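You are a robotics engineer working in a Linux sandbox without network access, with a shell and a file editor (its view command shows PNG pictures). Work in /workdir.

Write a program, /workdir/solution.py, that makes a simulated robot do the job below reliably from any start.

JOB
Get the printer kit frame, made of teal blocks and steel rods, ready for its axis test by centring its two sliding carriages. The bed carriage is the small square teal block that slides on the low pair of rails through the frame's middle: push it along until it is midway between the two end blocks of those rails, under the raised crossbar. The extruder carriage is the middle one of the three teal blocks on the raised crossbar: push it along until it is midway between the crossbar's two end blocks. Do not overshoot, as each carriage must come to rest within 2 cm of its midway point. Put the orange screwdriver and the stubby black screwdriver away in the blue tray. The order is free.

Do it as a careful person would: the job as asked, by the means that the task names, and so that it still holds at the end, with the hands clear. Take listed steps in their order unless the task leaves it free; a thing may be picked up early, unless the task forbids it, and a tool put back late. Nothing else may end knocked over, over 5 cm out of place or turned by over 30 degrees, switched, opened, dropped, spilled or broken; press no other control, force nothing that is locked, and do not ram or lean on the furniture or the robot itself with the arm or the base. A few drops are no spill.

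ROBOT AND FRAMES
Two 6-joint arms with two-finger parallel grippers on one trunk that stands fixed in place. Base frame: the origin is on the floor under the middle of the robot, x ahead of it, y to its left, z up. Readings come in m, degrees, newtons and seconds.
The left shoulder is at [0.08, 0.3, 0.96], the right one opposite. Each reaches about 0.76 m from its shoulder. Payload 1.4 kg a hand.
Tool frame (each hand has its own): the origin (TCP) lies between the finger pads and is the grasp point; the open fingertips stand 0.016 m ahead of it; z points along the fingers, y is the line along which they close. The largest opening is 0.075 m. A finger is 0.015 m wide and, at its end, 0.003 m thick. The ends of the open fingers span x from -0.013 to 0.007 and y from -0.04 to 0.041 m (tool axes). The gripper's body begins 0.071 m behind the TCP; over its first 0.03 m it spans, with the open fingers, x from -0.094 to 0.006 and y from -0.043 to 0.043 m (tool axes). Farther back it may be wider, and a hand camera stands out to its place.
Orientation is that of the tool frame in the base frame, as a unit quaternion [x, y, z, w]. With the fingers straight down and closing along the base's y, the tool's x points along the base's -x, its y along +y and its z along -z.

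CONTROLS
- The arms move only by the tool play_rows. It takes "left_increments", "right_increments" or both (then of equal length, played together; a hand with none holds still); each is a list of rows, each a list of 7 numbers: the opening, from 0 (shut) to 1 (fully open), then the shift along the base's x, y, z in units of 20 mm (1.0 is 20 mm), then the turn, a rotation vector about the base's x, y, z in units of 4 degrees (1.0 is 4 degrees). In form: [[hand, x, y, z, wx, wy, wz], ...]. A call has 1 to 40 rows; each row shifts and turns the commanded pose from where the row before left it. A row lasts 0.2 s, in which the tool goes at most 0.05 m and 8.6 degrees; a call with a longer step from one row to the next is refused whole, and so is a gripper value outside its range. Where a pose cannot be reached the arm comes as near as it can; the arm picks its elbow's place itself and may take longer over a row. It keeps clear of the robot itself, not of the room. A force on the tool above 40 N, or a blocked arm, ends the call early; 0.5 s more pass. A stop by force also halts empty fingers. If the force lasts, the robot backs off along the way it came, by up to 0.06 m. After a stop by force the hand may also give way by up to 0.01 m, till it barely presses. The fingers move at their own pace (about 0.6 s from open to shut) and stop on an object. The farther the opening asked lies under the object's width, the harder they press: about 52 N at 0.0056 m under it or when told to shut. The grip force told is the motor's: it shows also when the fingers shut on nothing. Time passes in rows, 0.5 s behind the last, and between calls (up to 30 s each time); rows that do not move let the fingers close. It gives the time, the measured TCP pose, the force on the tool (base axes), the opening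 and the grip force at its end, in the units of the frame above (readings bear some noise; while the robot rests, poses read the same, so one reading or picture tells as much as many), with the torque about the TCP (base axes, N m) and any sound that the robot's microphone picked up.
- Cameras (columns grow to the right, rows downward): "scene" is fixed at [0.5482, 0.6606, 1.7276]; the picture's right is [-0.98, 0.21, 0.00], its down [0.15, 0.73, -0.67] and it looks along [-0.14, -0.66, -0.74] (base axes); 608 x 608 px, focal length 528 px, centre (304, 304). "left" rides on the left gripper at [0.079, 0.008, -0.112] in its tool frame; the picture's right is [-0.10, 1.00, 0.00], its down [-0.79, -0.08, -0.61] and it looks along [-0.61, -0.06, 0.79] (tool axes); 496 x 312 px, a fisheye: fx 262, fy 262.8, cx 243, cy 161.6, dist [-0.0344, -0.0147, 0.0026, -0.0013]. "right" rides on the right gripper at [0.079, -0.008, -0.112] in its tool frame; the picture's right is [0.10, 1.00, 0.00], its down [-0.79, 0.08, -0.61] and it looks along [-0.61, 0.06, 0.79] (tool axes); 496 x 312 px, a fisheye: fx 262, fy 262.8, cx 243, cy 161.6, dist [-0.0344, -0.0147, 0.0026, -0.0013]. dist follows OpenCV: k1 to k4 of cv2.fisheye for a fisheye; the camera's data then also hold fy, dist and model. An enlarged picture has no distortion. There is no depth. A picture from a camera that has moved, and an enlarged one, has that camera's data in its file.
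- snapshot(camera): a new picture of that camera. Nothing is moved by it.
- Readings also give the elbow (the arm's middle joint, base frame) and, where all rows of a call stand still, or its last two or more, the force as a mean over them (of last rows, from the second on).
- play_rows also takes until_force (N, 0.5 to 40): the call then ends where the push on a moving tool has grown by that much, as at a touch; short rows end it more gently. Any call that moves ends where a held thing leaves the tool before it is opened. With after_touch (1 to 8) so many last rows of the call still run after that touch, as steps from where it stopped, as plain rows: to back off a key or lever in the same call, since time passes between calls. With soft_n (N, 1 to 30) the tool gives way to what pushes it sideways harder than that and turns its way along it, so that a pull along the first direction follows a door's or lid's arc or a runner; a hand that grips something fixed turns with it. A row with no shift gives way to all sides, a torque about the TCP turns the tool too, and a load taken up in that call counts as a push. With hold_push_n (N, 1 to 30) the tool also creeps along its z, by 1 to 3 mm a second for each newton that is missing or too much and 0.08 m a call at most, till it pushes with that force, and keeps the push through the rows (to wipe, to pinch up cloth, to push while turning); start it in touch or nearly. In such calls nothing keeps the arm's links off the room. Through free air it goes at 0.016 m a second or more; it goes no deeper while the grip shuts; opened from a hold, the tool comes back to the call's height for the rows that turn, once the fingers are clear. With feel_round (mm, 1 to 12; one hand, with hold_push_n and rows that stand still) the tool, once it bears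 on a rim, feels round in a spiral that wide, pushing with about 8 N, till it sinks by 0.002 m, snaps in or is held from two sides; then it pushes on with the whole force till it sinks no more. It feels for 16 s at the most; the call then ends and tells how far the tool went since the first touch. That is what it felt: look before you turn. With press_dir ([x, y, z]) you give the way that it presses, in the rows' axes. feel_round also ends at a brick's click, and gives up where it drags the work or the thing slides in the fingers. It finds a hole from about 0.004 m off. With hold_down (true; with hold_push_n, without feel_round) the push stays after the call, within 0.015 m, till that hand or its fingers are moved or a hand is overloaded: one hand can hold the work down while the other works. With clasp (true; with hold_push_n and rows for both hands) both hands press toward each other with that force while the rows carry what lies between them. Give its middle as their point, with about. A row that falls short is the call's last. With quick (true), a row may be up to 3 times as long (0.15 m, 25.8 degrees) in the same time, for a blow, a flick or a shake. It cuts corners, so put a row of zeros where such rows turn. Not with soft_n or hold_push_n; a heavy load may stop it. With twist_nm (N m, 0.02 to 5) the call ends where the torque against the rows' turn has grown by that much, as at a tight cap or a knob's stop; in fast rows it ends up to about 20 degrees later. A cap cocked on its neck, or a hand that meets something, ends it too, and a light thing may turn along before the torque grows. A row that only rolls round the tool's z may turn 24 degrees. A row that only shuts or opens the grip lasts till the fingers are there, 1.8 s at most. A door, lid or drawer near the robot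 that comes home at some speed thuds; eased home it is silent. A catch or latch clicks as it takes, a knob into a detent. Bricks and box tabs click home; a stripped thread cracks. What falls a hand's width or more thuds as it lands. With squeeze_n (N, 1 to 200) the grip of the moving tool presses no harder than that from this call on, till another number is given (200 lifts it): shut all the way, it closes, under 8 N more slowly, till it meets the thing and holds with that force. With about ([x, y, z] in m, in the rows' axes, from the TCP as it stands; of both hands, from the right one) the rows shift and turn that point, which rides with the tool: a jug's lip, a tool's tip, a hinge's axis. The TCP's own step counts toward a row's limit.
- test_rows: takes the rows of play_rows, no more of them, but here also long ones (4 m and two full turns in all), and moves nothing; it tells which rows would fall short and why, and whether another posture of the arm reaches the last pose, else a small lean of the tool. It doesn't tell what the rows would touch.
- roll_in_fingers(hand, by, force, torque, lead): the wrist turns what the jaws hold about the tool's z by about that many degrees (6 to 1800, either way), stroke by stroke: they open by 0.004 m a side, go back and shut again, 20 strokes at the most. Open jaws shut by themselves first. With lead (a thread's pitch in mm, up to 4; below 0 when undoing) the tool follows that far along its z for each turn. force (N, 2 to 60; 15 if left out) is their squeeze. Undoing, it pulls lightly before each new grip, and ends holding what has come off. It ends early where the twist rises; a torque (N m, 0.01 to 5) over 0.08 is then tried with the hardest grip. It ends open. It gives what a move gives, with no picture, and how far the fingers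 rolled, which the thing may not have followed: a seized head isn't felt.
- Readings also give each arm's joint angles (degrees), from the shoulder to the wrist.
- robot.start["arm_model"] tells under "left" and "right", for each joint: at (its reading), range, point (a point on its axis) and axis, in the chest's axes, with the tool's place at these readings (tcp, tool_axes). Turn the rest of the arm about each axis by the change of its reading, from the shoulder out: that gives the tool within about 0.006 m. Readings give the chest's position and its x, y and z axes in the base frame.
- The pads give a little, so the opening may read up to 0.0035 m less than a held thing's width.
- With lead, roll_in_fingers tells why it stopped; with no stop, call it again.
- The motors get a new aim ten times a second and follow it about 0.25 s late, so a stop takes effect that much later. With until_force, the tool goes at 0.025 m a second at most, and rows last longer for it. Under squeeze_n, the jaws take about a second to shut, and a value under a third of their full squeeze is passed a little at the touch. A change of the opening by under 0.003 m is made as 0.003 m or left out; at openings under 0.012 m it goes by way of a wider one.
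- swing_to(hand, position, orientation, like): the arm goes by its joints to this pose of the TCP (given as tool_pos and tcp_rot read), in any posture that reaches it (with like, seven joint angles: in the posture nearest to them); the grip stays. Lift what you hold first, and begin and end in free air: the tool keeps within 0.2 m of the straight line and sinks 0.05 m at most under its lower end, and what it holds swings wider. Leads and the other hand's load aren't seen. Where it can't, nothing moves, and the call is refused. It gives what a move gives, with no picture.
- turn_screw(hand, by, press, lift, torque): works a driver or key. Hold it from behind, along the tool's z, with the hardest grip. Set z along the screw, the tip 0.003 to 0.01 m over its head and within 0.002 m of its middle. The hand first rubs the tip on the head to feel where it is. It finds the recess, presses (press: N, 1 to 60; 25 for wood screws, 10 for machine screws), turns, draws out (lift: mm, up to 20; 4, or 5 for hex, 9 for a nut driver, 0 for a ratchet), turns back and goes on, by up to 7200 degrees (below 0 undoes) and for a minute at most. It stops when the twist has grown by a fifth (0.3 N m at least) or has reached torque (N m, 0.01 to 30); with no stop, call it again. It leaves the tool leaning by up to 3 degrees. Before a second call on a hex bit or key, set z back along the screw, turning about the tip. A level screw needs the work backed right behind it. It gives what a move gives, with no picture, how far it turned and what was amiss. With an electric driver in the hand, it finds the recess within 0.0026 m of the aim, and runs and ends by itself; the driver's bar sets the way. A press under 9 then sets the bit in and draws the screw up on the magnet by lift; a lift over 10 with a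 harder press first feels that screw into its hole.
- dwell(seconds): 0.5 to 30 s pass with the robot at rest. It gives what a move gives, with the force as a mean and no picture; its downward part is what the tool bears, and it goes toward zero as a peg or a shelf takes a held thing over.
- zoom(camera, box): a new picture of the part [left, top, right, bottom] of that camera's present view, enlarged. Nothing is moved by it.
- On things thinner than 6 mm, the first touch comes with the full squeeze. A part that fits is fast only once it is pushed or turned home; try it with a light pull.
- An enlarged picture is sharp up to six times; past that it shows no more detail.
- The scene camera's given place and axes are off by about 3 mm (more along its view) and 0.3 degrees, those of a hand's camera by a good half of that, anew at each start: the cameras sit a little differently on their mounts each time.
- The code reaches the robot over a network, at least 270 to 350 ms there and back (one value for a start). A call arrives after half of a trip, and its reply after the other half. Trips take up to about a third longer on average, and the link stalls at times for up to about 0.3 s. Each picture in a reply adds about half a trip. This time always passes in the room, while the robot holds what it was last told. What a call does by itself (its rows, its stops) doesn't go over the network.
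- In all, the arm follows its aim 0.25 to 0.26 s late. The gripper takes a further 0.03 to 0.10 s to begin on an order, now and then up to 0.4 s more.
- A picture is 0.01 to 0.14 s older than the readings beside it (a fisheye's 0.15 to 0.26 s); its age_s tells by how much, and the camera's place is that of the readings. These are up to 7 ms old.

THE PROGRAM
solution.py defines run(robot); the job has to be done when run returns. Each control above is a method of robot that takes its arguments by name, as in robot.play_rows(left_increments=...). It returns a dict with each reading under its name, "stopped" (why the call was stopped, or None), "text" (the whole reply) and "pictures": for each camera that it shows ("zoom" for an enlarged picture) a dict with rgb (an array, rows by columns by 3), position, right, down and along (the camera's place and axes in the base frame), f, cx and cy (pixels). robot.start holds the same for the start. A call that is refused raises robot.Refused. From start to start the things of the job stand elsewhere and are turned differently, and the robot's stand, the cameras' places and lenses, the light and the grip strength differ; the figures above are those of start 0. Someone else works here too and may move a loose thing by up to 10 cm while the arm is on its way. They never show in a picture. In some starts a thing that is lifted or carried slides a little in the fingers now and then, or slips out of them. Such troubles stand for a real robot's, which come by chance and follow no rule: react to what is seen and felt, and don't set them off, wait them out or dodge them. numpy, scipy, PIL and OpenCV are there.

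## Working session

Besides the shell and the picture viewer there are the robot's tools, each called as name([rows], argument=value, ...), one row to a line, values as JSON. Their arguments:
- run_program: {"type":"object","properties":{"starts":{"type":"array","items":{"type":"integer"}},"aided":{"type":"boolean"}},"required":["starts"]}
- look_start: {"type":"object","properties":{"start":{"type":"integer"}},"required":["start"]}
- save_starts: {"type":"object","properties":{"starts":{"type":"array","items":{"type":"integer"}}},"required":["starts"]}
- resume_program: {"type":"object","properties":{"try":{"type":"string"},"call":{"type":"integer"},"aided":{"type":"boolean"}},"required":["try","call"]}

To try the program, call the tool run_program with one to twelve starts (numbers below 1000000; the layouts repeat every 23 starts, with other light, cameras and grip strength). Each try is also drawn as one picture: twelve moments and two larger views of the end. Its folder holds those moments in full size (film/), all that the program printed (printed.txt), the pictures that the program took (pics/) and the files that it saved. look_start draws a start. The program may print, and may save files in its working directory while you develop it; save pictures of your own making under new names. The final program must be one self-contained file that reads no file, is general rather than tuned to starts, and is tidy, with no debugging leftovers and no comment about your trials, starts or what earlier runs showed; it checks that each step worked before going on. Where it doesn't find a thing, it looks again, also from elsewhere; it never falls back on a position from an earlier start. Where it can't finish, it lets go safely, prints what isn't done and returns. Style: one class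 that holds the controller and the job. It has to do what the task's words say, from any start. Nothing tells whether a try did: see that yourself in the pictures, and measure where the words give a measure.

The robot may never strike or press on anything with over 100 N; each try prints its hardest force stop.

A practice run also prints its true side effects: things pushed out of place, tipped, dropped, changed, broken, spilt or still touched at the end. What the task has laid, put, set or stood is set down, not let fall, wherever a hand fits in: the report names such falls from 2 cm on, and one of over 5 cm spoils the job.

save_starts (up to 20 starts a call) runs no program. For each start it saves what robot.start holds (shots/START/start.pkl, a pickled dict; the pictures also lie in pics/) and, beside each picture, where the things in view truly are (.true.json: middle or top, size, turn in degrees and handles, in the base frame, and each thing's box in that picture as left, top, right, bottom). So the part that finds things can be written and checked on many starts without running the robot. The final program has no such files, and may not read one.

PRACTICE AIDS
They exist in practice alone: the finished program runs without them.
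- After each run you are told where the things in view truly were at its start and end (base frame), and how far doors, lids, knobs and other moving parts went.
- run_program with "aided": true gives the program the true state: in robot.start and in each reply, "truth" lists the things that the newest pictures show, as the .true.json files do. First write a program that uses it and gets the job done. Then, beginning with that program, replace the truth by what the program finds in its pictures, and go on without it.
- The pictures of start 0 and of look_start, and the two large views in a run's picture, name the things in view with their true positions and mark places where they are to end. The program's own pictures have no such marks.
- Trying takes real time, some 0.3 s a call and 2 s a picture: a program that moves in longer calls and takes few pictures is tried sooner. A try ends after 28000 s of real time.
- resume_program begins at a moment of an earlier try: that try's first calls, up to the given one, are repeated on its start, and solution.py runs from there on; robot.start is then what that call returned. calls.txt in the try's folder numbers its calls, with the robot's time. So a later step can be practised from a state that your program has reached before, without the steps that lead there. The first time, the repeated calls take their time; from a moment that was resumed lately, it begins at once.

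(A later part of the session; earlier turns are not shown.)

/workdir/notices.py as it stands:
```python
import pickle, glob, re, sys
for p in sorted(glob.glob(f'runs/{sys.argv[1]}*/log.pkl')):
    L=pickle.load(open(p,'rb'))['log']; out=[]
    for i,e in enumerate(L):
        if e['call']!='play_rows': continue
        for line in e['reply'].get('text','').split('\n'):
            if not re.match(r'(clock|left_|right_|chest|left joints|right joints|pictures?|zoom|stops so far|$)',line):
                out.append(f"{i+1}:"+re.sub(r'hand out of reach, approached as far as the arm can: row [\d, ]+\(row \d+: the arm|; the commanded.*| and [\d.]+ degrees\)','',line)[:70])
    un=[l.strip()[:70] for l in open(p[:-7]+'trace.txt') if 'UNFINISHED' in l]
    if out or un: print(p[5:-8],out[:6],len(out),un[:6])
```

run_program(starts=[184,185,186,188,189,191,193,194,196,197,199,206])

```text
start 184: the program ran to its end; ended at 335 s after 156 calls; force stops 0; side effects: none; picture: runs/022_start184/film.png
truly, at the start (base frame, m): black stubby screwdriver middle [0.544, -0.148, 0.753], turned -45.0 degrees; finished parts tray middle [0.26, 0.175, 0.754], turned -148.0 degrees; orange screwdriver middle [0.438, -0.042, 0.748], turned -45.0 degrees; bed carriage middle [0.667, 0.118, 0.824], slid to -0.075 (shut -0.125, open 0.12); extruder carriage middle [0.775, 0.147, 1.031], slid to 0.1 (shut -0.085, open 0.115); teal hex driver middle [0.356, 0.366, 0.747], turned -122.0 degrees; spare nut bag middle [0.335, 0.332, 0.749], turned -45.0 degrees; steel nut bag middle [0.466, 0.25, 0.752], turned -45.0 degrees; inner tension screw middle [0.527, 0.232, 0.821], turned to 0.0 degrees (shut 0.0, open 1080.0); outer tension screw middle [0.539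, 0.245, 0.821], turned to 0.0 degrees (shut 0.0, open 1080.0); inner tension plunger middle [0.532, 0.227, 0.821], slid to 0.0 (shut 0.0, open 0.002); orange pulley bag middle [0.377, 0.403, 0.751], turned -44.0 degrees; outer tension plunger middle [0.544, 0.24, 0.821], slid to 0.0 (shut 0.0, open 0.002); short black screw middle [0.377, 0.181, 0.744], turned 123.0 degrees; long screw bag middle [0.48, 0.407, 0.75], turned -45.0 degrees; filament offcut middle [0.569, 0.35, 0.741], turned -45.0 degrees
truly, at the end (base frame, m): black stubby screwdriver middle [0.259, 0.163, 0.757], turned -4.0 degrees; finished parts tray middle [0.26, 0.175, 0.754], turned -148.0 degrees; orange screwdriver middle [0.272, 0.19, 0.752], turned -10.0 degrees; bed carriage middle [0.723, 0.067, 0.824], slid to 0.0 (shut -0.125, open 0.12); extruder carriage middle [0.714, 0.086, 1.03], slid to 0.014 (shut -0.085, open 0.115); white tool tray middle [0.359, 0.649, 0.767], turned -52.0 degrees; orange pulley bag middle [0.377, 0.403, 0.751], turned -44.0 degrees; spare nut bag middle [0.335, 0.332, 0.749], turned -45.0 degrees; teal hex driver middle [0.356, 0.366, 0.747], turned -122.0 degrees
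truly, parts that move: bed carriage slides from -125 (shut) to 120 (open) mm: -75 at the start, -75 to -0 on the way, 0 at the end; extruder carriage slides from -85 (shut) to 115 (open) mm: 100 at the start, 14 to 100 on the way, 14 at the end; inner tension screw turns from 0 (shut) to 1080 (open) degrees: 0 at the start, 0 to 0 on the way, 0 at the end; outer tension screw turns from 0 (shut) to 1080 (open) degrees: 0 at the start, 0 to 0 on the way, 0 at the end; inner tension plunger slides from 0 (shut) to 2 (open) mm: 0 at the start, 0 to 0 on the way, 0 at the end; outer tension plunger slides from 0 (shut) to 2 (open) mm: 0 at the start, 0 to 0 on the way, 0 at the end; guide book cover turns from 0 (shut) to 175 (open) degrees: -0 at the start, -0 to -0 on the way, -0 at the end; pliers handle turns from 0 (shut) to 24 (open) degrees: -0 at the start, -0 to -0 on the way, -0 at the end
Both carriages are centred and both screwdrivers lie in the blue tray.

start 185: the program ran to its end; ended at 281 s after 135 calls; force stops 0; side effects: none; picture: runs/022_start185/film.png
truly, at the start (base frame, m): black stubby screwdriver middle [0.544, -0.218, 0.753], turned -45.0 degrees; finished parts tray middle [0.244, 0.108, 0.754], turned 141.0 degrees; orange screwdriver middle [0.438, -0.113, 0.748], turned -45.0 degrees; bed carriage middle [0.667, 0.047, 0.824], slid to -0.075 (shut -0.125, open 0.12); extruder carriage middle [0.775, 0.076, 1.031], slid to 0.1 (shut -0.085, open 0.115); teal hex driver middle [0.356, 0.295, 0.747], turned -122.0 degrees; orange pulley bag middle [0.377, 0.333, 0.751], turned -44.0 degrees; spare nut bag middle [0.335, 0.261, 0.749], turned -45.0 degrees; long screw bag middle [0.48, 0.337, 0.75],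 turned -45.0 degrees; steel nut bag middle [0.466, 0.18, 0.752], turned -45.0 degrees; inner tension screw middle [0.527, 0.161, 0.821], turned to 0.0 degrees (shut 0.0, open 1080.0); inner tension plunger middle [0.532, 0.156, 0.821], slid to 0.0 (shut 0.0, open 0.002); print spatula middle [0.34, 0.463, 0.776], turned -155.0 degrees; long black screw middle [0.553, 0.363, 0.743], turned -46.0 degrees; motor screw bag middle [0.54, 0.423, 0.75], turned -45.0 degrees; filament offcut middle [0.569, 0.279, 0.741], turned -45.0 degrees
truly, at the end (base frame, m): black stubby screwdriver middle [0.264, 0.09, 0.757], turned 21.0 degrees; finished parts tray middle [0.244, 0.105, 0.754], turned 141.0 degrees; orange screwdriver middle [0.246, 0.121, 0.752], turned 9.0 degrees; bed carriage middle [0.723, -0.004, 0.824], slid to 0.0005 (shut -0.125, open 0.12); extruder carriage middle [0.714, 0.015, 1.03], slid to 0.014 (shut -0.085, open 0.115); plate cleaner spray trigger middle [0.205, 0.714, 0.92], turned to -0.0 degrees (shut 0.0, open 20.0); plate cleaner spray middle [0.223, 0.739, 0.852], turned 55.0 degrees; long screw tray middle [0.117, 0.767, 0.75], turned -41.0 degrees; sponge middle [-0.035, 0.764, 0.756]; guide book cover middle [0.346, 0.555, 0.767], turned to -0.0 degrees (shut 0.0, open 175.0); felt glue dauber middle [0.074, 0.838, 0.774], turned -45.0 degrees; white tool tray middle [0.359, 0.579, 0.767], turned -52.0 degrees; print spatula middle [0.34, 0.463, 0.776], turned -155.0 degrees; short screw tray middle [0.165, 0.827, 0.75], turned -48.0 degrees; bed glue tin middle [0.004, 0.88, 0.747], turned -45.0 degrees; teal screwdriver middle [0.406, 0.534, 0.781], turned -168.0 degrees
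truly, parts that move: bed carriage slides from -125 (shut) to 120 (open) mm: -75 at the start, -75 to 0.5 on the way, 0.5 at the end; extruder carriage slides from -85 (shut) to 115 (open) mm: 100 at the start, 14 to 100 on the way, 14 at the end; inner tension screw turns from 0 (shut) to 1080 (open) degrees: 0 at the start, 0 to 0 on the way, 0 at the end; inner tension plunger slides from 0 (shut) to 2 (open) mm: 0 at the start, 0 to 0 on the way, 0 at the end; plate cleaner spray trigger turns from 0 (shut) to 20 (open) degrees: -0 at the start, -0 to -0 on the way, -0 at the end; guide book cover turns from 0 (shut) to 175 (open) degrees: -0 at the start, -0 to -0 on the way, -0 at the end; outer tension screw turns from 0 (shut) to 1080 (open) degrees: 0 at the start, 0 to 0 on the way, 0 at the end; pliers handle turns from 0 (shut) to 24 (open) degrees: -0 at the start, -0 to -0 on the way, -0 at the end
Both carriages are centred and both screwdrivers lie in the blue tray.

start 186: the program ran to its end; ended at 378 s after 150 calls; force stops 0; side effects: none; picture: runs/022_start186/film.png
truly, at the start (base frame, m): black stubby screwdriver middle [0.23, -0.539, 0.753], turned -90.0 degrees; finished parts tray middle [0.265, 0.02, 0.754], turned 54.0 degrees; orange screwdriver middle [0.23, -0.389, 0.748], turned -90.0 degrees; bed carriage middle [0.505, -0.439, 0.824], slid to -0.075 (shut -0.125, open 0.12); extruder carriage middle [0.602, -0.494, 1.031], slid to 0.1 (shut -0.085, open 0.115); gantry motor lead middle [0.336, -0.479, 0.867]; tape lock middle [0.265, -0.821, 0.754], slid to 0.0 (shut 0.0, open 0.007); plate cleaner spray trigger middle [0.65, 0.36, 0.92], turned to -0.0 degrees (shut 0.0, open 20.0); maroon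 nut driver middle [0.4, -0.772, 0.758], turned -46.0 degrees; gantry cable bundle middle [0.389, -0.507, 0.75], turned -94.0 degrees; tape measure middle [0.261, -0.854, 0.754], turned -162.0 degrees; large hex key middle [0.427, -0.638, 0.743], turned -70.0 degrees; tape hook middle [0.255, -0.876, 0.754], slid to -0.0 (shut 0.0, open 0.5); plate cleaner spray middle [0.68, 0.365, 0.852], turned 10.0 degrees; guide book cover middle [0.637, 0.148, 0.767], turned to -0.0 degrees (shut 0.0, open 175.0); long screw tray middle [0.625, 0.46, 0.75], turned -86.0 degrees
truly, at the end (base frame, m): black stubby screwdriver middle [0.234, 0.033, 0.757], turned 67.0 degrees; finished parts tray middle [0.266, 0.019, 0.754], turned 54.0 degrees; orange screwdriver middle [0.264, 0.028, 0.752], turned 95.0 degrees; bed carriage middle [0.509, -0.513, 0.824], slid to -0.0006 (shut -0.125, open 0.12); extruder carriage middle [0.512, -0.494, 1.03], slid to 0.0098 (shut -0.085, open 0.115); gantry motor lead middle [0.336, -0.478, 0.867]; gantry cable bundle middle [0.389, -0.507, 0.75], turned -94.0 degrees; maroon nut driver middle [0.4, -0.772, 0.758], turned -46.0 degrees; large hex key middle [0.427, -0.638, 0.743], turned -70.0 degrees; cross gantry middle [0.492, -0.507, 1.028], slid to -0.0018 (shut -0.1, open 0.1)
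truly, parts that move: bed carriage slides from -125 (shut) to 120 (open) mm: -75 at the start, -75 to -0.6 on the way, -0.6 at the end; extruder carriage slides from -85 (shut) to 115 (open) mm: 100 at the start, 9.8 to 100 on the way, 9.8 at the end; tape lock slides from 0 (shut) to 7 (open) mm: 0 at the start, 0 to 0 on the way, 0 at the end; plate cleaner spray trigger turns from 0 (shut) to 20 (open) degrees: -0 at the start, -0 to -0 on the way, -0 at the end; tape hook slides from 0 (shut) to 500 (open) mm: -0 at the start, -0 to -0 on the way, -0 at the end; guide book cover turns from 0 (shut) to 175 (open) degrees: -0 at the start, -0 to -0 on the way, -0 at the end; feed key slides from 0 (shut) to 2 (open) mm: -0 at the start, -0 to -0 on the way, -0 at the end; heat key slides from 0 (shut) to 2 (open) mm: -0 at the start, -0 to -0 on the way, -0 at the end
Both carriages are centred and both screwdrivers lie in the blue tray.

start 188: the program ran to its end; ended at 400 s after 168 calls; force stops 0; side effects: none; picture: runs/022_start188/film.png
truly, at the start (base frame, m): black stubby screwdriver middle [0.544, -0.218, 0.753], turned -45.0 degrees; finished parts tray middle [0.264, 0.15, 0.754], turned 0.0 degrees; orange screwdriver middle [0.438, -0.113, 0.748], turned -45.0 degrees; bed carriage middle [0.667, 0.047, 0.824], slid to -0.075 (shut -0.125, open 0.12); extruder carriage middle [0.775, 0.076, 1.031], slid to 0.1 (shut -0.085, open 0.115); teal hex driver middle [0.356, 0.295, 0.747], turned -122.0 degrees; orange pulley bag middle [0.377, 0.333, 0.751], turned -44.0 degrees; spare nut bag middle [0.335, 0.261, 0.749], turned -45.0 degrees; long screw bag middle [0.48, 0.337, 0.75], turned -45.0 degrees; steel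 nut bag middle [0.466, 0.18, 0.752], turned -45.0 degrees; inner tension screw middle [0.527, 0.161, 0.821], turned to 0.0 degrees (shut 0.0, open 1080.0); inner tension plunger middle [0.532, 0.156, 0.821], slid to 0.0 (shut 0.0, open 0.002); print spatula middle [0.34, 0.463, 0.776], turned -155.0 degrees; long black screw middle [0.553, 0.363, 0.743], turned -46.0 degrees; motor screw bag middle [0.54, 0.423, 0.75], turned -45.0 degrees; filament offcut middle [0.569, 0.279, 0.741], turned -45.0 degrees
truly, at the end (base frame, m): black stubby screwdriver middle [0.289, 0.153, 0.757], turned 55.0 degrees; finished parts tray middle [0.265, 0.148, 0.754], turned 1.0 degrees; orange screwdriver middle [0.26, 0.162, 0.752], turned 46.0 degrees; bed carriage middle [0.724, -0.004, 0.824], slid to 0.0015 (shut -0.125, open 0.12); extruder carriage middle [0.712, 0.014, 1.03], slid to 0.0116 (shut -0.085, open 0.115); plate cleaner spray middle [0.223, 0.739, 0.852], turned 55.0 degrees; long screw tray middle [0.117, 0.767, 0.75], turned -41.0 degrees; guide book cover middle [0.346, 0.555, 0.767], turned to -0.0 degrees (shut 0.0, open 175.0); assembly guide book middle [0.346, 0.555, 0.755], turned -52.0 degrees; white tool tray middle [0.359, 0.579, 0.767], turned -52.0 degrees; short screw tray middle [0.165, 0.827, 0.75], turned -48.0 degrees; print spatula middle [0.34, 0.463, 0.776], turned -155.0 degrees; small nut tray middle [0.116, 0.905, 0.75], turned -43.0 degrees; teal screwdriver middle [0.406, 0.534, 0.781], turned -168.0 degrees; orange pulley bag middle [0.377, 0.333, 0.751], turned -44.0 degrees; spare nut bag middle [0.335, 0.261, 0.749], turned -45.0 degrees
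truly, parts that move: bed carriage slides from -125 (shut) to 120 (open) mm: -75 at the start, -75 to 1.5 on the way, 1.5 at the end; extruder carriage slides from -85 (shut) to 115 (open) mm: 100 at the start, 11.6 to 100 on the way, 11.6 at the end; inner tension screw turns from 0 (shut) to 1080 (open) degrees: 0 at the start, 0 to 0 on the way, 0 at the end; inner tension plunger slides from 0 (shut) to 2 (open) mm: 0 at the start, 0 to 0 on the way, 0 at the end; guide book cover turns from 0 (shut) to 175 (open) degrees: -0 at the start, -0 to -0 on the way, -0 at the end; tape lock slides from 0 (shut) to 7 (open) mm: 0 at the start, 0 to 0 on the way, 0 at the end; pliers handle turns from 0 (shut) to 24 (open) degrees: -0 at the start, -0 to -0 on the way, -0 at the end; outer tension plunger slides from 0 (shut) to 2 (open) mm: 0 at the start, 0 to 0 on the way, 0 at the end
Both carriages are centred and both screwdrivers lie in the blue tray.

start 189: the program ran to its end; ended at 1563 s after 559 calls; force stops 0; side effects: none; picture: runs/022_start189/film.png
truly, at the start (base frame, m): black stubby screwdriver middle [0.544, -0.148, 0.753], turned -45.0 degrees; finished parts tray middle [0.256, 0.163, 0.754], turned -20.0 degrees; orange screwdriver middle [0.438, -0.042, 0.748], turned -45.0 degrees; bed carriage middle [0.667, 0.118, 0.824], slid to -0.075 (shut -0.125, open 0.12); extruder carriage middle [0.775, 0.147, 1.031], slid to 0.1 (shut -0.085, open 0.115); teal hex driver middle [0.356, 0.366, 0.747], turned -122.0 degrees; spare nut bag middle [0.335, 0.332, 0.749], turned -45.0 degrees; steel nut bag middle [0.466, 0.25, 0.752], turned -45.0 degrees; inner tension screw middle [0.527, 0.232, 0.821], turned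 to 0.0 degrees (shut 0.0, open 1080.0); outer tension screw middle [0.539, 0.245, 0.821], turned to 0.0 degrees (shut 0.0, open 1080.0); inner tension plunger middle [0.532, 0.227, 0.821], slid to 0.0 (shut 0.0, open 0.002); orange pulley bag middle [0.377, 0.403, 0.751], turned -44.0 degrees; short black screw middle [0.377, 0.181, 0.744], turned 123.0 degrees; long screw bag middle [0.48, 0.407, 0.75], turned -45.0 degrees; filament offcut middle [0.569, 0.35, 0.741], turned -45.0 degrees; long black screw middle [0.553, 0.434, 0.743], turned -46.0 degrees
truly, at the end (base frame, m): black stubby screwdriver middle [0.291, 0.153, 0.757], turned -93.0 degrees; finished parts tray middle [0.257, 0.16, 0.754], turned -21.0 degrees; orange screwdriver middle [0.257, 0.156, 0.752], turned -63.0 degrees; bed carriage middle [0.723, 0.067, 0.824], slid to -0.0003 (shut -0.125, open 0.12); extruder carriage middle [0.715, 0.087, 1.03], slid to 0.0149 (shut -0.085, open 0.115); plate cleaner spray trigger middle [0.205, 0.785, 0.92], turned to -0.0 degrees (shut 0.0, open 20.0); plate cleaner spray middle [0.223, 0.81, 0.852], turned 55.0 degrees; sponge middle [-0.035, 0.834, 0.756]; guide book cover middle [0.346, 0.625, 0.767], turned to -0.0 degrees (shut 0.0, open 175.0); long screw tray middle [0.117, 0.838, 0.75], turned -41.0 degrees; print spatula middle [0.34, 0.534, 0.776], turned -155.0 degrees; white tool tray middle [0.359, 0.649, 0.767], turned -52.0 degrees; felt glue dauber middle [0.074, 0.909, 0.774], turned -45.0 degrees; short screw tray middle [0.165, 0.898, 0.75], turned -48.0 degrees; orange pulley bag middle [0.377, 0.403, 0.751], turned -44.0 degrees; spare nut bag middle [0.335, 0.332, 0.749], turned -45.0 degrees
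truly, parts that move: bed carriage slides from -125 (shut) to 120 (open) mm: -75 at the start, -75 to -0.3 on the way, -0.3 at the end; extruder carriage slides from -85 (shut) to 115 (open) mm: 100 at the start, 14.9 to 100 on the way, 14.9 at the end; inner tension screw turns from 0 (shut) to 1080 (open) degrees: 0 at the start, 0 to 0 on the way, 0 at the end; outer tension screw turns from 0 (shut) to 1080 (open) degrees: 0 at the start, 0 to 0 on the way, 0 at the end; inner tension plunger slides from 0 (shut) to 2 (open) mm: 0 at the start, 0 to 0 on the way, 0 at the end; guide book cover turns from 0 (shut) to 175 (open) degrees: -0 at the start, -0 to -0 on the way, -0 at the end; pliers handle turns from 0 (shut) to 24 (open) degrees: -0 at the start, -0 to -0 on the way, -0 at the end; cross gantry slides from -100 (shut) to 100 (open) mm: -0.6 at the start, -1.7 to -0.6 on the way, -1.7 at the end
   STOP 124 stopped in row 5 (right hand): the held thing left the tool; the commanded pose is now the measured one
Both carriages are centred and both screwdrivers lie in the blue tray.

start 191: the program ran to its end; ended at 293 s after 143 calls; force stops 0; side effects: none; picture: runs/022_start191/film.png
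truly, at the start (base frame, m): black stubby screwdriver middle [0.28, -0.589, 0.753], turned -90.0 degrees; finished parts tray middle [0.298, -0.049, 0.754], turned 109.0 degrees; orange screwdriver middle [0.28, -0.439, 0.748], turned -90.0 degrees; bed carriage middle [0.555, -0.489, 0.824], slid to -0.075 (shut -0.125, open 0.12); extruder carriage middle [0.652, -0.544, 1.031], slid to 0.1 (shut -0.085, open 0.115); gantry motor lead middle [0.386, -0.529, 0.867]; gantry cable bundle middle [0.439, -0.557, 0.75], turned -94.0 degrees; sponge middle [0.565, 0.515, 0.756]; plate cleaner spray trigger middle [0.7, 0.31, 0.92], turned to -0.0 degrees (shut 0.0, open 20.0); tape lock middle [0.315, -0.871, 0.754], slid to 0.0 (shut 0.0, open 0.007); long screw tray middle [0.675, 0.41, 0.75], turned -86.0 degrees; maroon nut driver middle [0.45, -0.822, 0.758], turned -46.0 degrees; large hex key middle [0.477, -0.688, 0.743], turned -70.0 degrees; tape measure middle [0.311, -0.904, 0.754], turned -162.0 degrees; plate cleaner spray middle [0.73, 0.315, 0.852], turned 10.0 degrees; lift cable bundle middle [0.503, -0.561, 0.75], turned -1.0 degrees
truly, at the end (base frame, m): black stubby screwdriver middle [0.325, -0.048, 0.757], turned 80.0 degrees; finished parts tray middle [0.3, -0.05, 0.754], turned 109.0 degrees; orange screwdriver middle [0.294, -0.048, 0.752], turned 65.0 degrees; bed carriage middle [0.559, -0.563, 0.824], slid to -0.001 (shut -0.125, open 0.12); extruder carriage middle [0.563, -0.544, 1.03], slid to 0.0114 (shut -0.085, open 0.115); gantry motor lead middle [0.386, -0.528, 0.867]; gantry cable bundle middle [0.439, -0.557, 0.75], turned -94.0 degrees
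truly, parts that move: bed carriage slides from -125 (shut) to 120 (open) mm: -75 at the start, -75 to -1 on the way, -1 at the end; extruder carriage slides from -85 (shut) to 115 (open) mm: 100 at the start, 11.4 to 100 on the way, 11.4 at the end; plate cleaner spray trigger turns from 0 (shut) to 20 (open) degrees: -0 at the start, -0 to -0 on the way, -0 at the end; tape lock slides from 0 (shut) to 7 (open) mm: 0 at the start, 0 to 0 on the way, 0 at the end; tape hook slides from 0 (shut) to 500 (open) mm: -0 at the start, -0 to -0 on the way, -0 at the end; cross gantry slides from -100 (shut) to 100 (open) mm: -0.6 at the start, -1.6 to -0.6 on the way, -1.6 at the end; pliers handle turns from 0 (shut) to 24 (open) degrees: -0 at the start, -0 to -0 on the way, -0 at the end; inner tension plunger slides from 0 (shut) to 2 (open) mm: 0 at the start, 0 to 0 on the way, 0 at the end
Both carriages are centred and both screwdrivers lie in the blue tray.

start 193: the program ran to its end; ended at 272 s after 129 calls; force stops 0; side effects: none; picture: runs/022_start193/film.png
truly, at the start (base frame, m): black stubby screwdriver middle [0.28, -0.539, 0.753], turned -90.0 degrees; finished parts tray middle [0.338, -0.076, 0.754], turned 118.0 degrees; orange screwdriver middle [0.28, -0.389, 0.748], turned -90.0 degrees; bed carriage middle [0.555, -0.439, 0.824], slid to -0.075 (shut -0.125, open 0.12); extruder carriage middle [0.652, -0.494, 1.031], slid to 0.1 (shut -0.085, open 0.115); gantry motor lead middle [0.386, -0.479, 0.867]; tape lock middle [0.315, -0.821, 0.754], slid to 0.0 (shut 0.0, open 0.007); tape measure middle [0.311, -0.854, 0.754], turned -162.0 degrees; tape hook middle [0.305, -0.876, 0.754], slid to -0.0 (shut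 0.0, open 0.5); maroon nut driver middle [0.45, -0.772, 0.758], turned -46.0 degrees; gantry cable bundle middle [0.439, -0.507, 0.75], turned -94.0 degrees; plate cleaner spray trigger middle [0.7, 0.36, 0.92], turned to -0.0 degrees (shut 0.0, open 20.0); large hex key middle [0.477, -0.638, 0.743], turned -70.0 degrees; sponge middle [0.565, 0.565, 0.756]; feed key middle [0.332, -0.921, 0.771], slid to -0.0 (shut 0.0, open 0.002); long screw tray middle [0.675, 0.46, 0.75], turned -86.0 degrees
truly, at the end (base frame, m): black stubby screwdriver middle [0.349, -0.1, 0.757], turned -7.0 degrees; finished parts tray middle [0.337, -0.08, 0.754], turned 118.0 degrees; orange screwdriver middle [0.347, -0.066, 0.752], turned -19.0 degrees; bed carriage middle [0.559, -0.513, 0.824], slid to -0.0001 (shut -0.125, open 0.12); extruder carriage middle [0.563, -0.494, 1.03], slid to 0.0113 (shut -0.085, open 0.115); gantry motor lead middle [0.386, -0.478, 0.867]; tape lock middle [0.315, -0.821, 0.754], slid to 0.0 (shut 0.0, open 0.007); tape measure middle [0.311, -0.854, 0.754], turned -162.0 degrees; gantry cable bundle middle [0.439, -0.507, 0.75], turned -94.0 degrees
truly, parts that move: bed carriage slides from -125 (shut) to 120 (open) mm: -75 at the start, -75 to -0.1 on the way, -0.1 at the end; extruder carriage slides from -85 (shut) to 115 (open) mm: 100 at the start, 11.3 to 100 on the way, 11.3 at the end; tape lock slides from 0 (shut) to 7 (open) mm: 0 at the start, 0 to 0 on the way, 0 at the end; tape hook slides from 0 (shut) to 500 (open) mm: -0 at the start, -0 to -0 on the way, -0 at the end; plate cleaner spray trigger turns from 0 (shut) to 20 (open) degrees: -0 at the start, -0 to -0 on the way, -0 at the end; feed key slides from 0 (shut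) to 2 (open) mm: -0 at the start, -0 to -0 on the way, -0 at the end; heat key slides from 0 (shut) to 2 (open) mm: -0 at the start, -0 to -0 on the way, -0 at the end; print key slides from 0 (shut) to 2 (open) mm: -0 at the start, -0 to -0 on the way, -0 at the end
Both carriages are centred and both screwdrivers lie in the blue tray.

start 194: the program ran to its end; ended at 315 s after 152 calls; force stops 0; side effects: none; picture: runs/022_start194/film.png
truly, at the start (base frame, m): black stubby screwdriver middle [0.544, -0.148, 0.753], turned -45.0 degrees; finished parts tray middle [0.253, 0.245, 0.754], turned 166.0 degrees; orange screwdriver middle [0.438, -0.042, 0.748], turned -45.0 degrees; bed carriage middle [0.667, 0.118, 0.824], slid to -0.075 (shut -0.125, open 0.12); extruder carriage middle [0.775, 0.147, 1.031], slid to 0.1 (shut -0.085, open 0.115); teal hex driver middle [0.356, 0.366, 0.747], turned -122.0 degrees; spare nut bag middle [0.335, 0.332, 0.749], turned -45.0 degrees; steel nut bag middle [0.466, 0.25, 0.752], turned -45.0 degrees; inner tension screw middle [0.527, 0.232, 0.821], turned to 0.0 degrees (shut 0.0, open 1080.0); outer tension screw middle [0.539, 0.245, 0.821], turned to 0.0 degrees (shut 0.0, open 1080.0); inner tension plunger middle [0.532, 0.227, 0.821], slid to 0.0 (shut 0.0, open 0.002); outer tension plunger middle [0.544, 0.24, 0.821], slid to 0.0 (shut 0.0, open 0.002); orange pulley bag middle [0.377, 0.403, 0.751], turned -44.0 degrees; short black screw middle [0.377, 0.181, 0.744], turned 123.0 degrees; long screw bag middle [0.48, 0.407, 0.75], turned -45.0 degrees; filament offcut middle [0.569, 0.35, 0.741], turned -45.0 degrees
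truly, at the end (base frame, m): black stubby screwdriver middle [0.245, 0.226, 0.757], turned -31.0 degrees; finished parts tray middle [0.25, 0.241, 0.754], turned 167.0 degrees; orange screwdriver middle [0.261, 0.261, 0.752], turned -43.0 degrees; bed carriage middle [0.723, 0.067, 0.824], slid to -0.0 (shut -0.125, open 0.12); extruder carriage middle [0.714, 0.086, 1.03], slid to 0.014 (shut -0.085, open 0.115); guide book cover middle [0.346, 0.625, 0.767], turned to -0.0 degrees (shut 0.0, open 175.0); print spatula middle [0.34, 0.534, 0.776], turned -155.0 degrees; white tool tray middle [0.359, 0.649, 0.767], turned -52.0 degrees; orange pulley bag middle [0.377, 0.403, 0.751], turned -44.0 degrees; spare nut bag middle [0.335, 0.332, 0.749], turned -45.0 degrees; teal hex driver middle [0.356, 0.366, 0.747], turned -122.0 degrees
truly, parts that move: bed carriage slides from -125 (shut) to 120 (open) mm: -75 at the start, -75 to -0 on the way, -0 at the end; extruder carriage slides from -85 (shut) to 115 (open) mm: 100 at the start, 14 to 100 on the way, 14 at the end; inner tension screw turns from 0 (shut) to 1080 (open) degrees: 0 at the start, 0 to 0 on the way, 0 at the end; outer tension screw turns from 0 (shut) to 1080 (open) degrees: 0 at the start, 0 to 0 on the way, 0 at the end; inner tension plunger slides from 0 (shut) to 2 (open) mm: 0 at the start, 0 to 0 on the way, 0 at the end; outer tension plunger slides from 0 (shut) to 2 (open) mm: 0 at the start, 0 to 0 on the way, 0 at the end; guide book cover turns from 0 (shut) to 175 (open) degrees: -0 at the start, -0 to -0 on the way, -0 at the end; pliers handle turns from 0 (shut) to 24 (open) degrees: -0 at the start, -0 to -0 on the way, -0 at the end
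Both carriages are centred and both screwdrivers lie in the blue tray.

start 196: the program ran to its end; ended at 344 s after 149 calls; force stops 0; side effects: none; picture: runs/022_start196/film.png
truly, at the start (base frame, m): black stubby screwdriver middle [0.544, -0.218, 0.753], turned -45.0 degrees; finished parts tray middle [0.303, 0.054, 0.754], turned 142.0 degrees; orange screwdriver middle [0.438, -0.113, 0.748], turned -45.0 degrees; bed carriage middle [0.667, 0.047, 0.824], slid to -0.075 (shut -0.125, open 0.12); extruder carriage middle [0.775, 0.076, 1.031], slid to 0.1 (shut -0.085, open 0.115); teal hex driver middle [0.356, 0.295, 0.747], turned -122.0 degrees; orange pulley bag middle [0.377, 0.333, 0.751], turned -44.0 degrees; spare nut bag middle [0.335, 0.261, 0.749], turned -45.0 degrees; long screw bag middle [0.48, 0.337, 0.75], turned -45.0 degrees; steel nut bag middle [0.466, 0.18, 0.752], turned -45.0 degrees; inner tension screw middle [0.527, 0.161, 0.821], turned to 0.0 degrees (shut 0.0, open 1080.0); outer tension plunger middle [0.544, 0.17, 0.821], slid to 0.0 (shut 0.0, open 0.002); inner tension plunger middle [0.532, 0.156, 0.821], slid to 0.0 (shut 0.0, open 0.002); print spatula middle [0.34, 0.463, 0.776], turned -155.0 degrees; long black screw middle [0.553, 0.363, 0.743], turned -46.0 degrees; motor screw bag middle [0.54, 0.423, 0.75], turned -45.0 degrees
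truly, at the end (base frame, m): black stubby screwdriver middle [0.27, 0.077, 0.757], turned 72.0 degrees; finished parts tray middle [0.304, 0.054, 0.754], turned 142.0 degrees; orange screwdriver middle [0.303, 0.052, 0.752], turned -80.0 degrees; bed carriage middle [0.723, -0.004, 0.824], slid to 0.0003 (shut -0.125, open 0.12); extruder carriage middle [0.714, 0.016, 1.03], slid to 0.0144 (shut -0.085, open 0.115); guide book cover middle [0.346, 0.555, 0.767], turned to -0.0 degrees (shut 0.0, open 175.0); white tool tray middle [0.359, 0.579, 0.767], turned -52.0 degrees; print spatula middle [0.34, 0.463, 0.776], turned -155.0 degrees; orange pulley bag middle [0.377, 0.333, 0.751], turned -44.0 degrees; spare nut bag middle [0.335, 0.261, 0.749], turned -45.0 degrees
truly, parts that move: bed carriage slides from -125 (shut) to 120 (open) mm: -75 at the start, -75 to 0.3 on the way, 0.3 at the end; extruder carriage slides from -85 (shut) to 115 (open) mm: 100 at the start, 14.4 to 100 on the way, 14.4 at the end; inner tension screw turns from 0 (shut) to 1080 (open) degrees: 0 at the start, 0 to 0 on the way, 0 at the end; outer tension plunger slides from 0 (shut) to 2 (open) mm: 0 at the start, 0 to 0 on the way, 0 at the end; inner tension plunger slides from 0 (shut) to 2 (open) mm: 0 at the start, 0 to 0 on the way, 0 at the end; guide book cover turns from 0 (shut) to 175 (open) degrees: -0 at the start, -0 to -0 on the way, -0 at the end; tape lock slides from 0 (shut) to 7 (open) mm: 0 at the start, 0 to 0 on the way, 0 at the end; pliers handle turns from 0 (shut) to 24 (open) degrees: -0 at the start, -0 to -0 on the way, -0 at the end
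Both carriages are centred and both screwdrivers lie in the blue tray.

start 197: the program ran to its end; ended at 266 s after 130 calls; force stops 0; side effects: none; picture: runs/022_start197/film.png
truly, at the start (base frame, m): black stubby screwdriver middle [0.28, -0.589, 0.753], turned -90.0 degrees; finished parts tray middle [0.355, -0.028, 0.754], turned -144.0 degrees; orange screwdriver middle [0.28, -0.439, 0.748], turned -90.0 degrees; bed carriage middle [0.555, -0.489, 0.824], slid to -0.075 (shut -0.125, open 0.12); extruder carriage middle [0.652, -0.544, 1.031], slid to 0.1 (shut -0.085, open 0.115); gantry motor lead middle [0.386, -0.529, 0.867]; gantry cable bundle middle [0.439, -0.557, 0.75], turned -94.0 degrees; sponge middle [0.565, 0.515, 0.756]; tape lock middle [0.315, -0.871, 0.754], slid to 0.0 (shut 0.0, open 0.007); plate cleaner spray trigger middle [0.7, 0.31, 0.92], turned to -0.0 degrees (shut 0.0, open 20.0); maroon nut driver middle [0.45, -0.822, 0.758], turned -46.0 degrees; tape measure middle [0.311, -0.904, 0.754], turned -162.0 degrees; long screw tray middle [0.675, 0.41, 0.75], turned -86.0 degrees; large hex key middle [0.477, -0.688, 0.743], turned -70.0 degrees; plate cleaner spray middle [0.73, 0.315, 0.852], turned 10.0 degrees; tape hook middle [0.305, -0.926, 0.754], slid to -0.0 (shut 0.0, open 0.5)
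truly, at the end (base frame, m): black stubby screwdriver middle [0.378, -0.005, 0.757], turned -28.0 degrees; finished parts tray middle [0.355, -0.028, 0.754], turned -144.0 degrees; orange screwdriver middle [0.359, -0.031, 0.752], turned -7.0 degrees; bed carriage middle [0.559, -0.562, 0.824], slid to -0.0013 (shut -0.125, open 0.12); extruder carriage middle [0.563, -0.544, 1.03], slid to 0.0116 (shut -0.085, open 0.115); gantry motor lead middle [0.386, -0.528, 0.867]; gantry cable bundle middle [0.439, -0.557, 0.75], turned -94.0 degrees; tape lock middle [0.315, -0.871, 0.754], slid to 0.0 (shut 0.0, open 0.007)
truly, parts that move: bed carriage slides from -125 (shut) to 120 (open) mm: -75 at the start, -75 to -1.3 on the way, -1.3 at the end; extruder carriage slides from -85 (shut) to 115 (open) mm: 100 at the start, 11.6 to 100 on the way, 11.6 at the end; tape lock slides from 0 (shut) to 7 (open) mm: 0 at the start, 0 to 0 on the way, 0 at the end; plate cleaner spray trigger turns from 0 (shut) to 20 (open) degrees: -0 at the start, -0 to -0 on the way, -0 at the end; tape hook slides from 0 (shut) to 500 (open) mm: -0 at the start, -0 to -0 on the way, -0 at the end; cross gantry slides from -100 (shut) to 100 (open) mm: -0.6 at the start, -1.6 to -0.6 on the way, -1.6 at the end; feed key slides from 0 (shut) to 2 (open) mm: -0 at the start, -0 to -0 on the way, -0 at the end; inner tension plunger slides from 0 (shut) to 2 (open) mm: 0 at the start, 0 to 0 on the way, 0 at the end
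Both carriages are centred and both screwdrivers lie in the blue tray.

start 199: the program ran to its end; ended at 250 s after 128 calls; force stops 0; side effects: none; picture: runs/022_start199/film.png
truly, at the start (base frame, m): black stubby screwdriver middle [0.544, -0.218, 0.753], turned -45.0 degrees; finished parts tray middle [0.303, 0.079, 0.754], turned -51.0 degrees; orange screwdriver middle [0.438, -0.113, 0.748], turned -45.0 degrees; bed carriage middle [0.667, 0.047, 0.824], slid to -0.075 (shut -0.125, open 0.12); extruder carriage middle [0.775, 0.076, 1.031], slid to 0.1 (shut -0.085, open 0.115); teal hex driver middle [0.356, 0.295, 0.747], turned -122.0 degrees; orange pulley bag middle [0.377, 0.333, 0.751], turned -44.0 degrees; spare nut bag middle [0.335, 0.261, 0.749], turned -45.0 degrees; long screw bag middle [0.48, 0.337, 0.75], turned -45.0 degrees; steel nut bag middle [0.466, 0.18, 0.752], turned -45.0 degrees; inner tension screw middle [0.527, 0.161, 0.821], turned to 0.0 degrees (shut 0.0, open 1080.0); inner tension plunger middle [0.532, 0.156, 0.821], slid to 0.0 (shut 0.0, open 0.002); print spatula middle [0.34, 0.463, 0.776], turned -155.0 degrees; long black screw middle [0.553, 0.363, 0.743], turned -46.0 degrees; motor screw bag middle [0.54, 0.423, 0.75], turned -45.0 degrees; filament offcut middle [0.569, 0.279, 0.741], turned -45.0 degrees
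truly, at the end (base frame, m): black stubby screwdriver middle [0.314, 0.06, 0.757], turned 3.0 degrees; finished parts tray middle [0.302, 0.078, 0.754], turned -51.0 degrees; orange screwdriver middle [0.307, 0.09, 0.752], turned -2.0 degrees; bed carriage middle [0.723, -0.004, 0.824], slid to 0.0003 (shut -0.125, open 0.12); extruder carriage middle [0.715, 0.016, 1.03], slid to 0.0155 (shut -0.085, open 0.115); plate cleaner spray trigger middle [0.205, 0.714, 0.92], turned to -0.0 degrees (shut 0.0, open 20.0); plate cleaner spray middle [0.223, 0.739, 0.852], turned 55.0 degrees; sponge middle [-0.035, 0.764, 0.756]; long screw tray middle [0.117, 0.767, 0.75], turned -41.0 degrees; felt glue dauber middle [0.074, 0.838, 0.774], turned -45.0 degrees; guide book cover middle [0.346, 0.555, 0.767], turned to -0.0 degrees (shut 0.0, open 175.0); short screw tray middle [0.165, 0.827, 0.75], turned -48.0 degrees; white tool tray middle [0.359, 0.579, 0.767], turned -52.0 degrees; print spatula middle [0.34, 0.463, 0.776], turned -155.0 degrees; bed glue tin middle [0.004, 0.88, 0.747], turned -45.0 degrees; small nut tray middle [0.116, 0.905, 0.75], turned -43.0 degrees
truly, parts that move: bed carriage slides from -125 (shut) to 120 (open) mm: -75 at the start, -75 to 0.3 on the way, 0.3 at the end; extruder carriage slides from -85 (shut) to 115 (open) mm: 100 at the start, 15.5 to 100 on the way, 15.5 at the end; inner tension screw turns from 0 (shut) to 1080 (open) degrees: 0 at the start, 0 to 0 on the way, 0 at the end; inner tension plunger slides from 0 (shut) to 2 (open) mm: 0 at the start, 0 to 0 on the way, 0 at the end; guide book cover turns from 0 (shut) to 175 (open) degrees: -0 at the start, -0 to -0 on the way, -0 at the end; pliers handle turns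 from 0 (shut) to 24 (open) degrees: -0 at the start, -0 to -0 on the way, -0 at the end; cross gantry slides from -100 (shut) to 100 (open) mm: -0.6 at the start, -1.6 to -0.6 on the way, -1.6 at the end; outer tension plunger slides from 0 (shut) to 2 (open) mm: 0 at the start, 0 to 0 on the way, 0 at the end
Both carriages are centred and both screwdrivers lie in the blue tray.

start 206: the program ran to its end; ended at 340 s after 154 calls; force stops 0; side effects: none; picture: runs/022_start206/film.png
truly, at the start (base frame, m): black stubby screwdriver middle [0.544, -0.218, 0.753], turned -45.0 degrees; finished parts tray middle [0.262, 0.142, 0.754], turned -97.0 degrees; orange screwdriver middle [0.438, -0.113, 0.748], turned -45.0 degrees; bed carriage middle [0.667, 0.047, 0.824], slid to -0.075 (shut -0.125, open 0.12); extruder carriage middle [0.775, 0.076, 1.031], slid to 0.1 (shut -0.085, open 0.115); teal hex driver middle [0.356, 0.295, 0.747], turned -122.0 degrees; orange pulley bag middle [0.377, 0.333, 0.751], turned -44.0 degrees; spare nut bag middle [0.335, 0.261, 0.749], turned -45.0 degrees; long screw bag middle [0.48, 0.337, 0.75], turned -45.0 degrees; steel nut bag middle [0.466, 0.18, 0.752], turned -45.0 degrees; inner tension screw middle [0.527, 0.161, 0.821], turned to 0.0 degrees (shut 0.0, open 1080.0); outer tension plunger middle [0.544, 0.17, 0.821], slid to 0.0 (shut 0.0, open 0.002); inner tension plunger middle [0.532, 0.156, 0.821], slid to 0.0 (shut 0.0, open 0.002); print spatula middle [0.34, 0.463, 0.776], turned -155.0 degrees; long black screw middle [0.553, 0.363, 0.743], turned -46.0 degrees; motor screw bag middle [0.54, 0.423, 0.75], turned -45.0 degrees
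truly, at the end (base frame, m): black stubby screwdriver middle [0.277, 0.171, 0.757], turned -24.0 degrees; finished parts tray middle [0.263, 0.145, 0.754], turned -96.0 degrees; orange screwdriver middle [0.249, 0.144, 0.752], turned 125.0 degrees; bed carriage middle [0.725, -0.005, 0.824], slid to 0.0024 (shut -0.125, open 0.12); extruder carriage middle [0.711, 0.012, 1.03], slid to 0.0091 (shut -0.085, open 0.115); guide book cover middle [0.346, 0.555, 0.767], turned to -0.0 degrees (shut 0.0, open 175.0); white tool tray middle [0.359, 0.579, 0.767], turned -52.0 degrees; print spatula middle [0.34, 0.463, 0.776], turned -155.0 degrees; orange pulley bag middle [0.377, 0.333, 0.751], turned -44.0 degrees
truly, parts that move: bed carriage slides from -125 (shut) to 120 (open) mm: -75 at the start, -75 to 2.4 on the way, 2.4 at the end; extruder carriage slides from -85 (shut) to 115 (open) mm: 100 at the start, 9.1 to 100 on the way, 9.1 at the end; inner tension screw turns from 0 (shut) to 1080 (open) degrees: 0 at the start, 0 to 0 on the way, 0 at the end; outer tension plunger slides from 0 (shut) to 2 (open) mm: 0 at the start, 0 to 0 on the way, 0 at the end; inner tension plunger slides from 0 (shut) to 2 (open) mm: 0 at the start, 0 to 0 on the way, 0 at the end; guide book cover turns from 0 (shut) to 175 (open) degrees: -0 at the start, -0 to -0 on the way, -0 at the end; pliers handle turns from 0 (shut) to 24 (open) degrees: -0 at the start, -0 to -0 on the way, -0 at the end; outer tension screw turns from 0 (shut) to 1080 (open) degrees: 0 at the start, 0 to 0 on the way, 0 at the end
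Both carriages are centred and both screwdrivers lie in the blue tray.
```

```bash
cd /workdir && cp -r src /tmp/src_v7; python3 notices.py 022 | cut -c1-330; awk '$1>=117' runs/022_start189/trace.txt | grep -E "UNFIN|GRASP|SEARCH|PUT_AWAY|LAY|CARRY|sweep|grip|tool . dark.* 0\.[6-9][0-9]?$" | cut -c1-150 | head -90
```

```text
022_start184 [] 0 ['73 UNFINISHED it kept being found elsewhere']
022_start189 ['124:stopped in row 5 (right hand): the held thing left the tool'] 1 ['108 UNFINISHED it kept being found elsewhere', '124 UNFINISHED the right hand was stopped (stopped in row 5 (right han', '124 UNFINISHED it would not stay in the fingers', '144 UNFINISHED it would not stay in the fingers', '144 UNFINISHED it wou
022_start194 ['18:left  is stretched; short by 0.003 m'] 1 ['96 UNFINISHED it kept being found elsewhere']
022_start196 [] 0 ['65 UNFINISHED it kept being found elsewhere']
022_start206 ["137:right  would meet the robot's body; short by 0.0 m"] 1 []
117 tool r dark [470, -116] 0.02 [469, -115, 314] 0.89
121 grip r 0.38 32 21.1
123 grip r 0.0 25 51.0
124 UNFINISHED the right hand was stopped (stopped in row 5 (right hand): the held thing left the tool; the commanded pose is now the measured one)
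124 UNFINISHED it would not stay in the fingers
125 grip r 0.47 35 0.0
127 SEARCH stubby black screwdriver t 272
130 tool s dark [470, -120] 0.14 [461, -113, 315] 0.7
130 GRASP stubby black screwdriver left [ 0.45  0.19 -0.87] -0.9 [-7, -1, 7] 13 0.6 [-0.45 -0.19  0.87] stopover None cpu 2.1
131 grip l 0.6 45 0.1
133 tool l dark [461, -113] 0.02 [460, -113, 313] 0.76
136 tool l dark [460, -113] 0.02 [461, -114, 314] 0.72
139 tool l dark [461, -114] 0.02 [461, -112, 315] 0.68
142 grip l 0.39 34 23.9
144 grip l 0.0 32 45.2
144 UNFINISHED it would not stay in the fingers
144 UNFINISHED it would not stay in the fingers
145 grip l 0.57 42 0.0
147 SEARCH stubby black screwdriver t 328
151 tool s dark [430, -120] 0.14 [457, -117, 311] 0.66
151 GRASP stubby black screwdriver right [-0.16  0.31 -0.94] 1.0 [4, -3, 8] 13 0.6 [0. 0. 1.] stopover None cpu 2.0
152 grip r 0.6 45 0.0
154 tool r dark [457, -117] 0.02 [460, -117, 311] 0.62
154 tool r dark [457, -117] 0.14 [460, -117, 311] 0.62
156 tool r dark [460, -117] 0.02 [459, -117, 312] 0.61
156 tool r dark [460, -117] 0.14 [459, -117, 312] 0.61
162 grip r 0.39 36 36.6
164 grip r 0.0 36 51.4
164 UNFINISHED it would not stay in the fingers
164 UNFINISHED it would not stay in the fingers
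165 grip r 0.61 46 0.0
167 SEARCH stubby black screwdriver t 392
170 tool s dark [470, -120] 0.14 [457, -117, 311] 0.66
170 GRASP stubby black screwdriver right [-0.16  0.31 -0.94] 1.0 [4, -3, 8] 13 0.6 [0. 0. 1.] stopover None cpu 2.0
171 grip r 0.6 46 0.0
173 tool r dark [457, -117] 0.02 [460, -117, 311] 0.61
173 tool r dark [457, -117] 0.14 [460, -117, 311] 0.61
175 tool r dark [460, -117] 0.02 [459, -116, 313] 0.6
175 tool r dark [460, -117] 0.14 [459, -116, 313] 0.6
182 grip r 0.39 38 41.8
184 grip r 0.0 38 40.9
184 UNFINISHED it would not stay in the fingers
184 UNFINISHED it would not stay in the fingers
185 grip r 0.63 48 0.1
187 SEARCH stubby black screwdriver t 454
190 tool s dark [470, -120] 0.14 [457, -117, 311] 0.66
190 GRASP stubby black screwdriver right [-0.16  0.31 -0.94] 1.0 [4, -3, 8] 13 0.6 [0. 0. 1.] stopover None cpu 2.0
191 grip r 0.6 45 0.0
202 grip r 0.39 35 30.3
204 grip r 0.0 35 49.7
204 UNFINISHED it would not stay in the fingers
204 UNFINISHED it would not stay in the fingers
205 grip r 0.6 45 0.0
207 SEARCH stubby black screwdriver t 516
210 tool s dark [470, -120] 0.14 [457, -117, 311] 0.66
210 GRASP stubby black screwdriver right [-0.16  0.31 -0.94] 1.0 [4, -3, 8] 13 0.6 [0. 0. 1.] stopover None cpu 2.0
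211 grip r 0.6 45 0.1
213 tool r dark [457, -117] 0.02 [460, -116, 311] 0.61
213 tool r dark [457, -117] 0.14 [460, -116, 311] 0.61
216 tool r dark [460, -116] 0.02 [459, -116, 313] 0.61
216 tool r dark [460, -116] 0.14 [459, -116, 313] 0.61
223 grip r 0.39 38 40.6
225 grip r 0.0 37 50.9
225 UNFINISHED it would not stay in the fingers
225 UNFINISHED it would not stay in the fingers
226 grip r 0.63 47 0.1
228 SEARCH stubby black screwdriver t 581
231 tool s dark [470, -120] 0.14 [457, -117, 311] 0.67
231 GRASP stubby black screwdriver right [-0.16  0.31 -0.94] 1.0 [4, -3, 8] 13 0.6 [0. 0. 1.] stopover None cpu 2.0
232 grip r 0.6 47 0.1
234 tool r dark [457, -117] 0.02 [460, -117, 312] 0.6
234 tool r dark [457, -117] 0.14 [460, -117, 312] 0.6
236 tool r dark [460, -117] 0.02 [460, -116, 312] 0.6
236 tool r dark [460, -117] 0.14 [460, -116, 312] 0.6
242 grip r 0.39 37 40.8
244 grip r 0.0 37 41.4
244 UNFINISHED it would not stay in the fingers
244 UNFINISHED it would not stay in the fingers
245 grip r 0.63 46 0.0
247 SEARCH stubby black screwdriver t 642
250 tool s dark [470, -120] 0.14 [457, -117, 311] 0.66
250 UNFINISHED it would not stay in the fingers
252 PUT_AWAY orange screwdriver t 651
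252 SEARCH blue tray t 651
254 SEARCH orange screwdriver t 651
256 PUT_AWAY stubby black screwdriver t 651
256 SEARCH blue tray t 651
258 SEARCH stubby black screwdriver t 651
260 tool s dark [457, -117] 0.02 [457, -117, 311] 0.66
260 tool s dark [430, -120] 0.14 [457, -117, 311] 0.66
```

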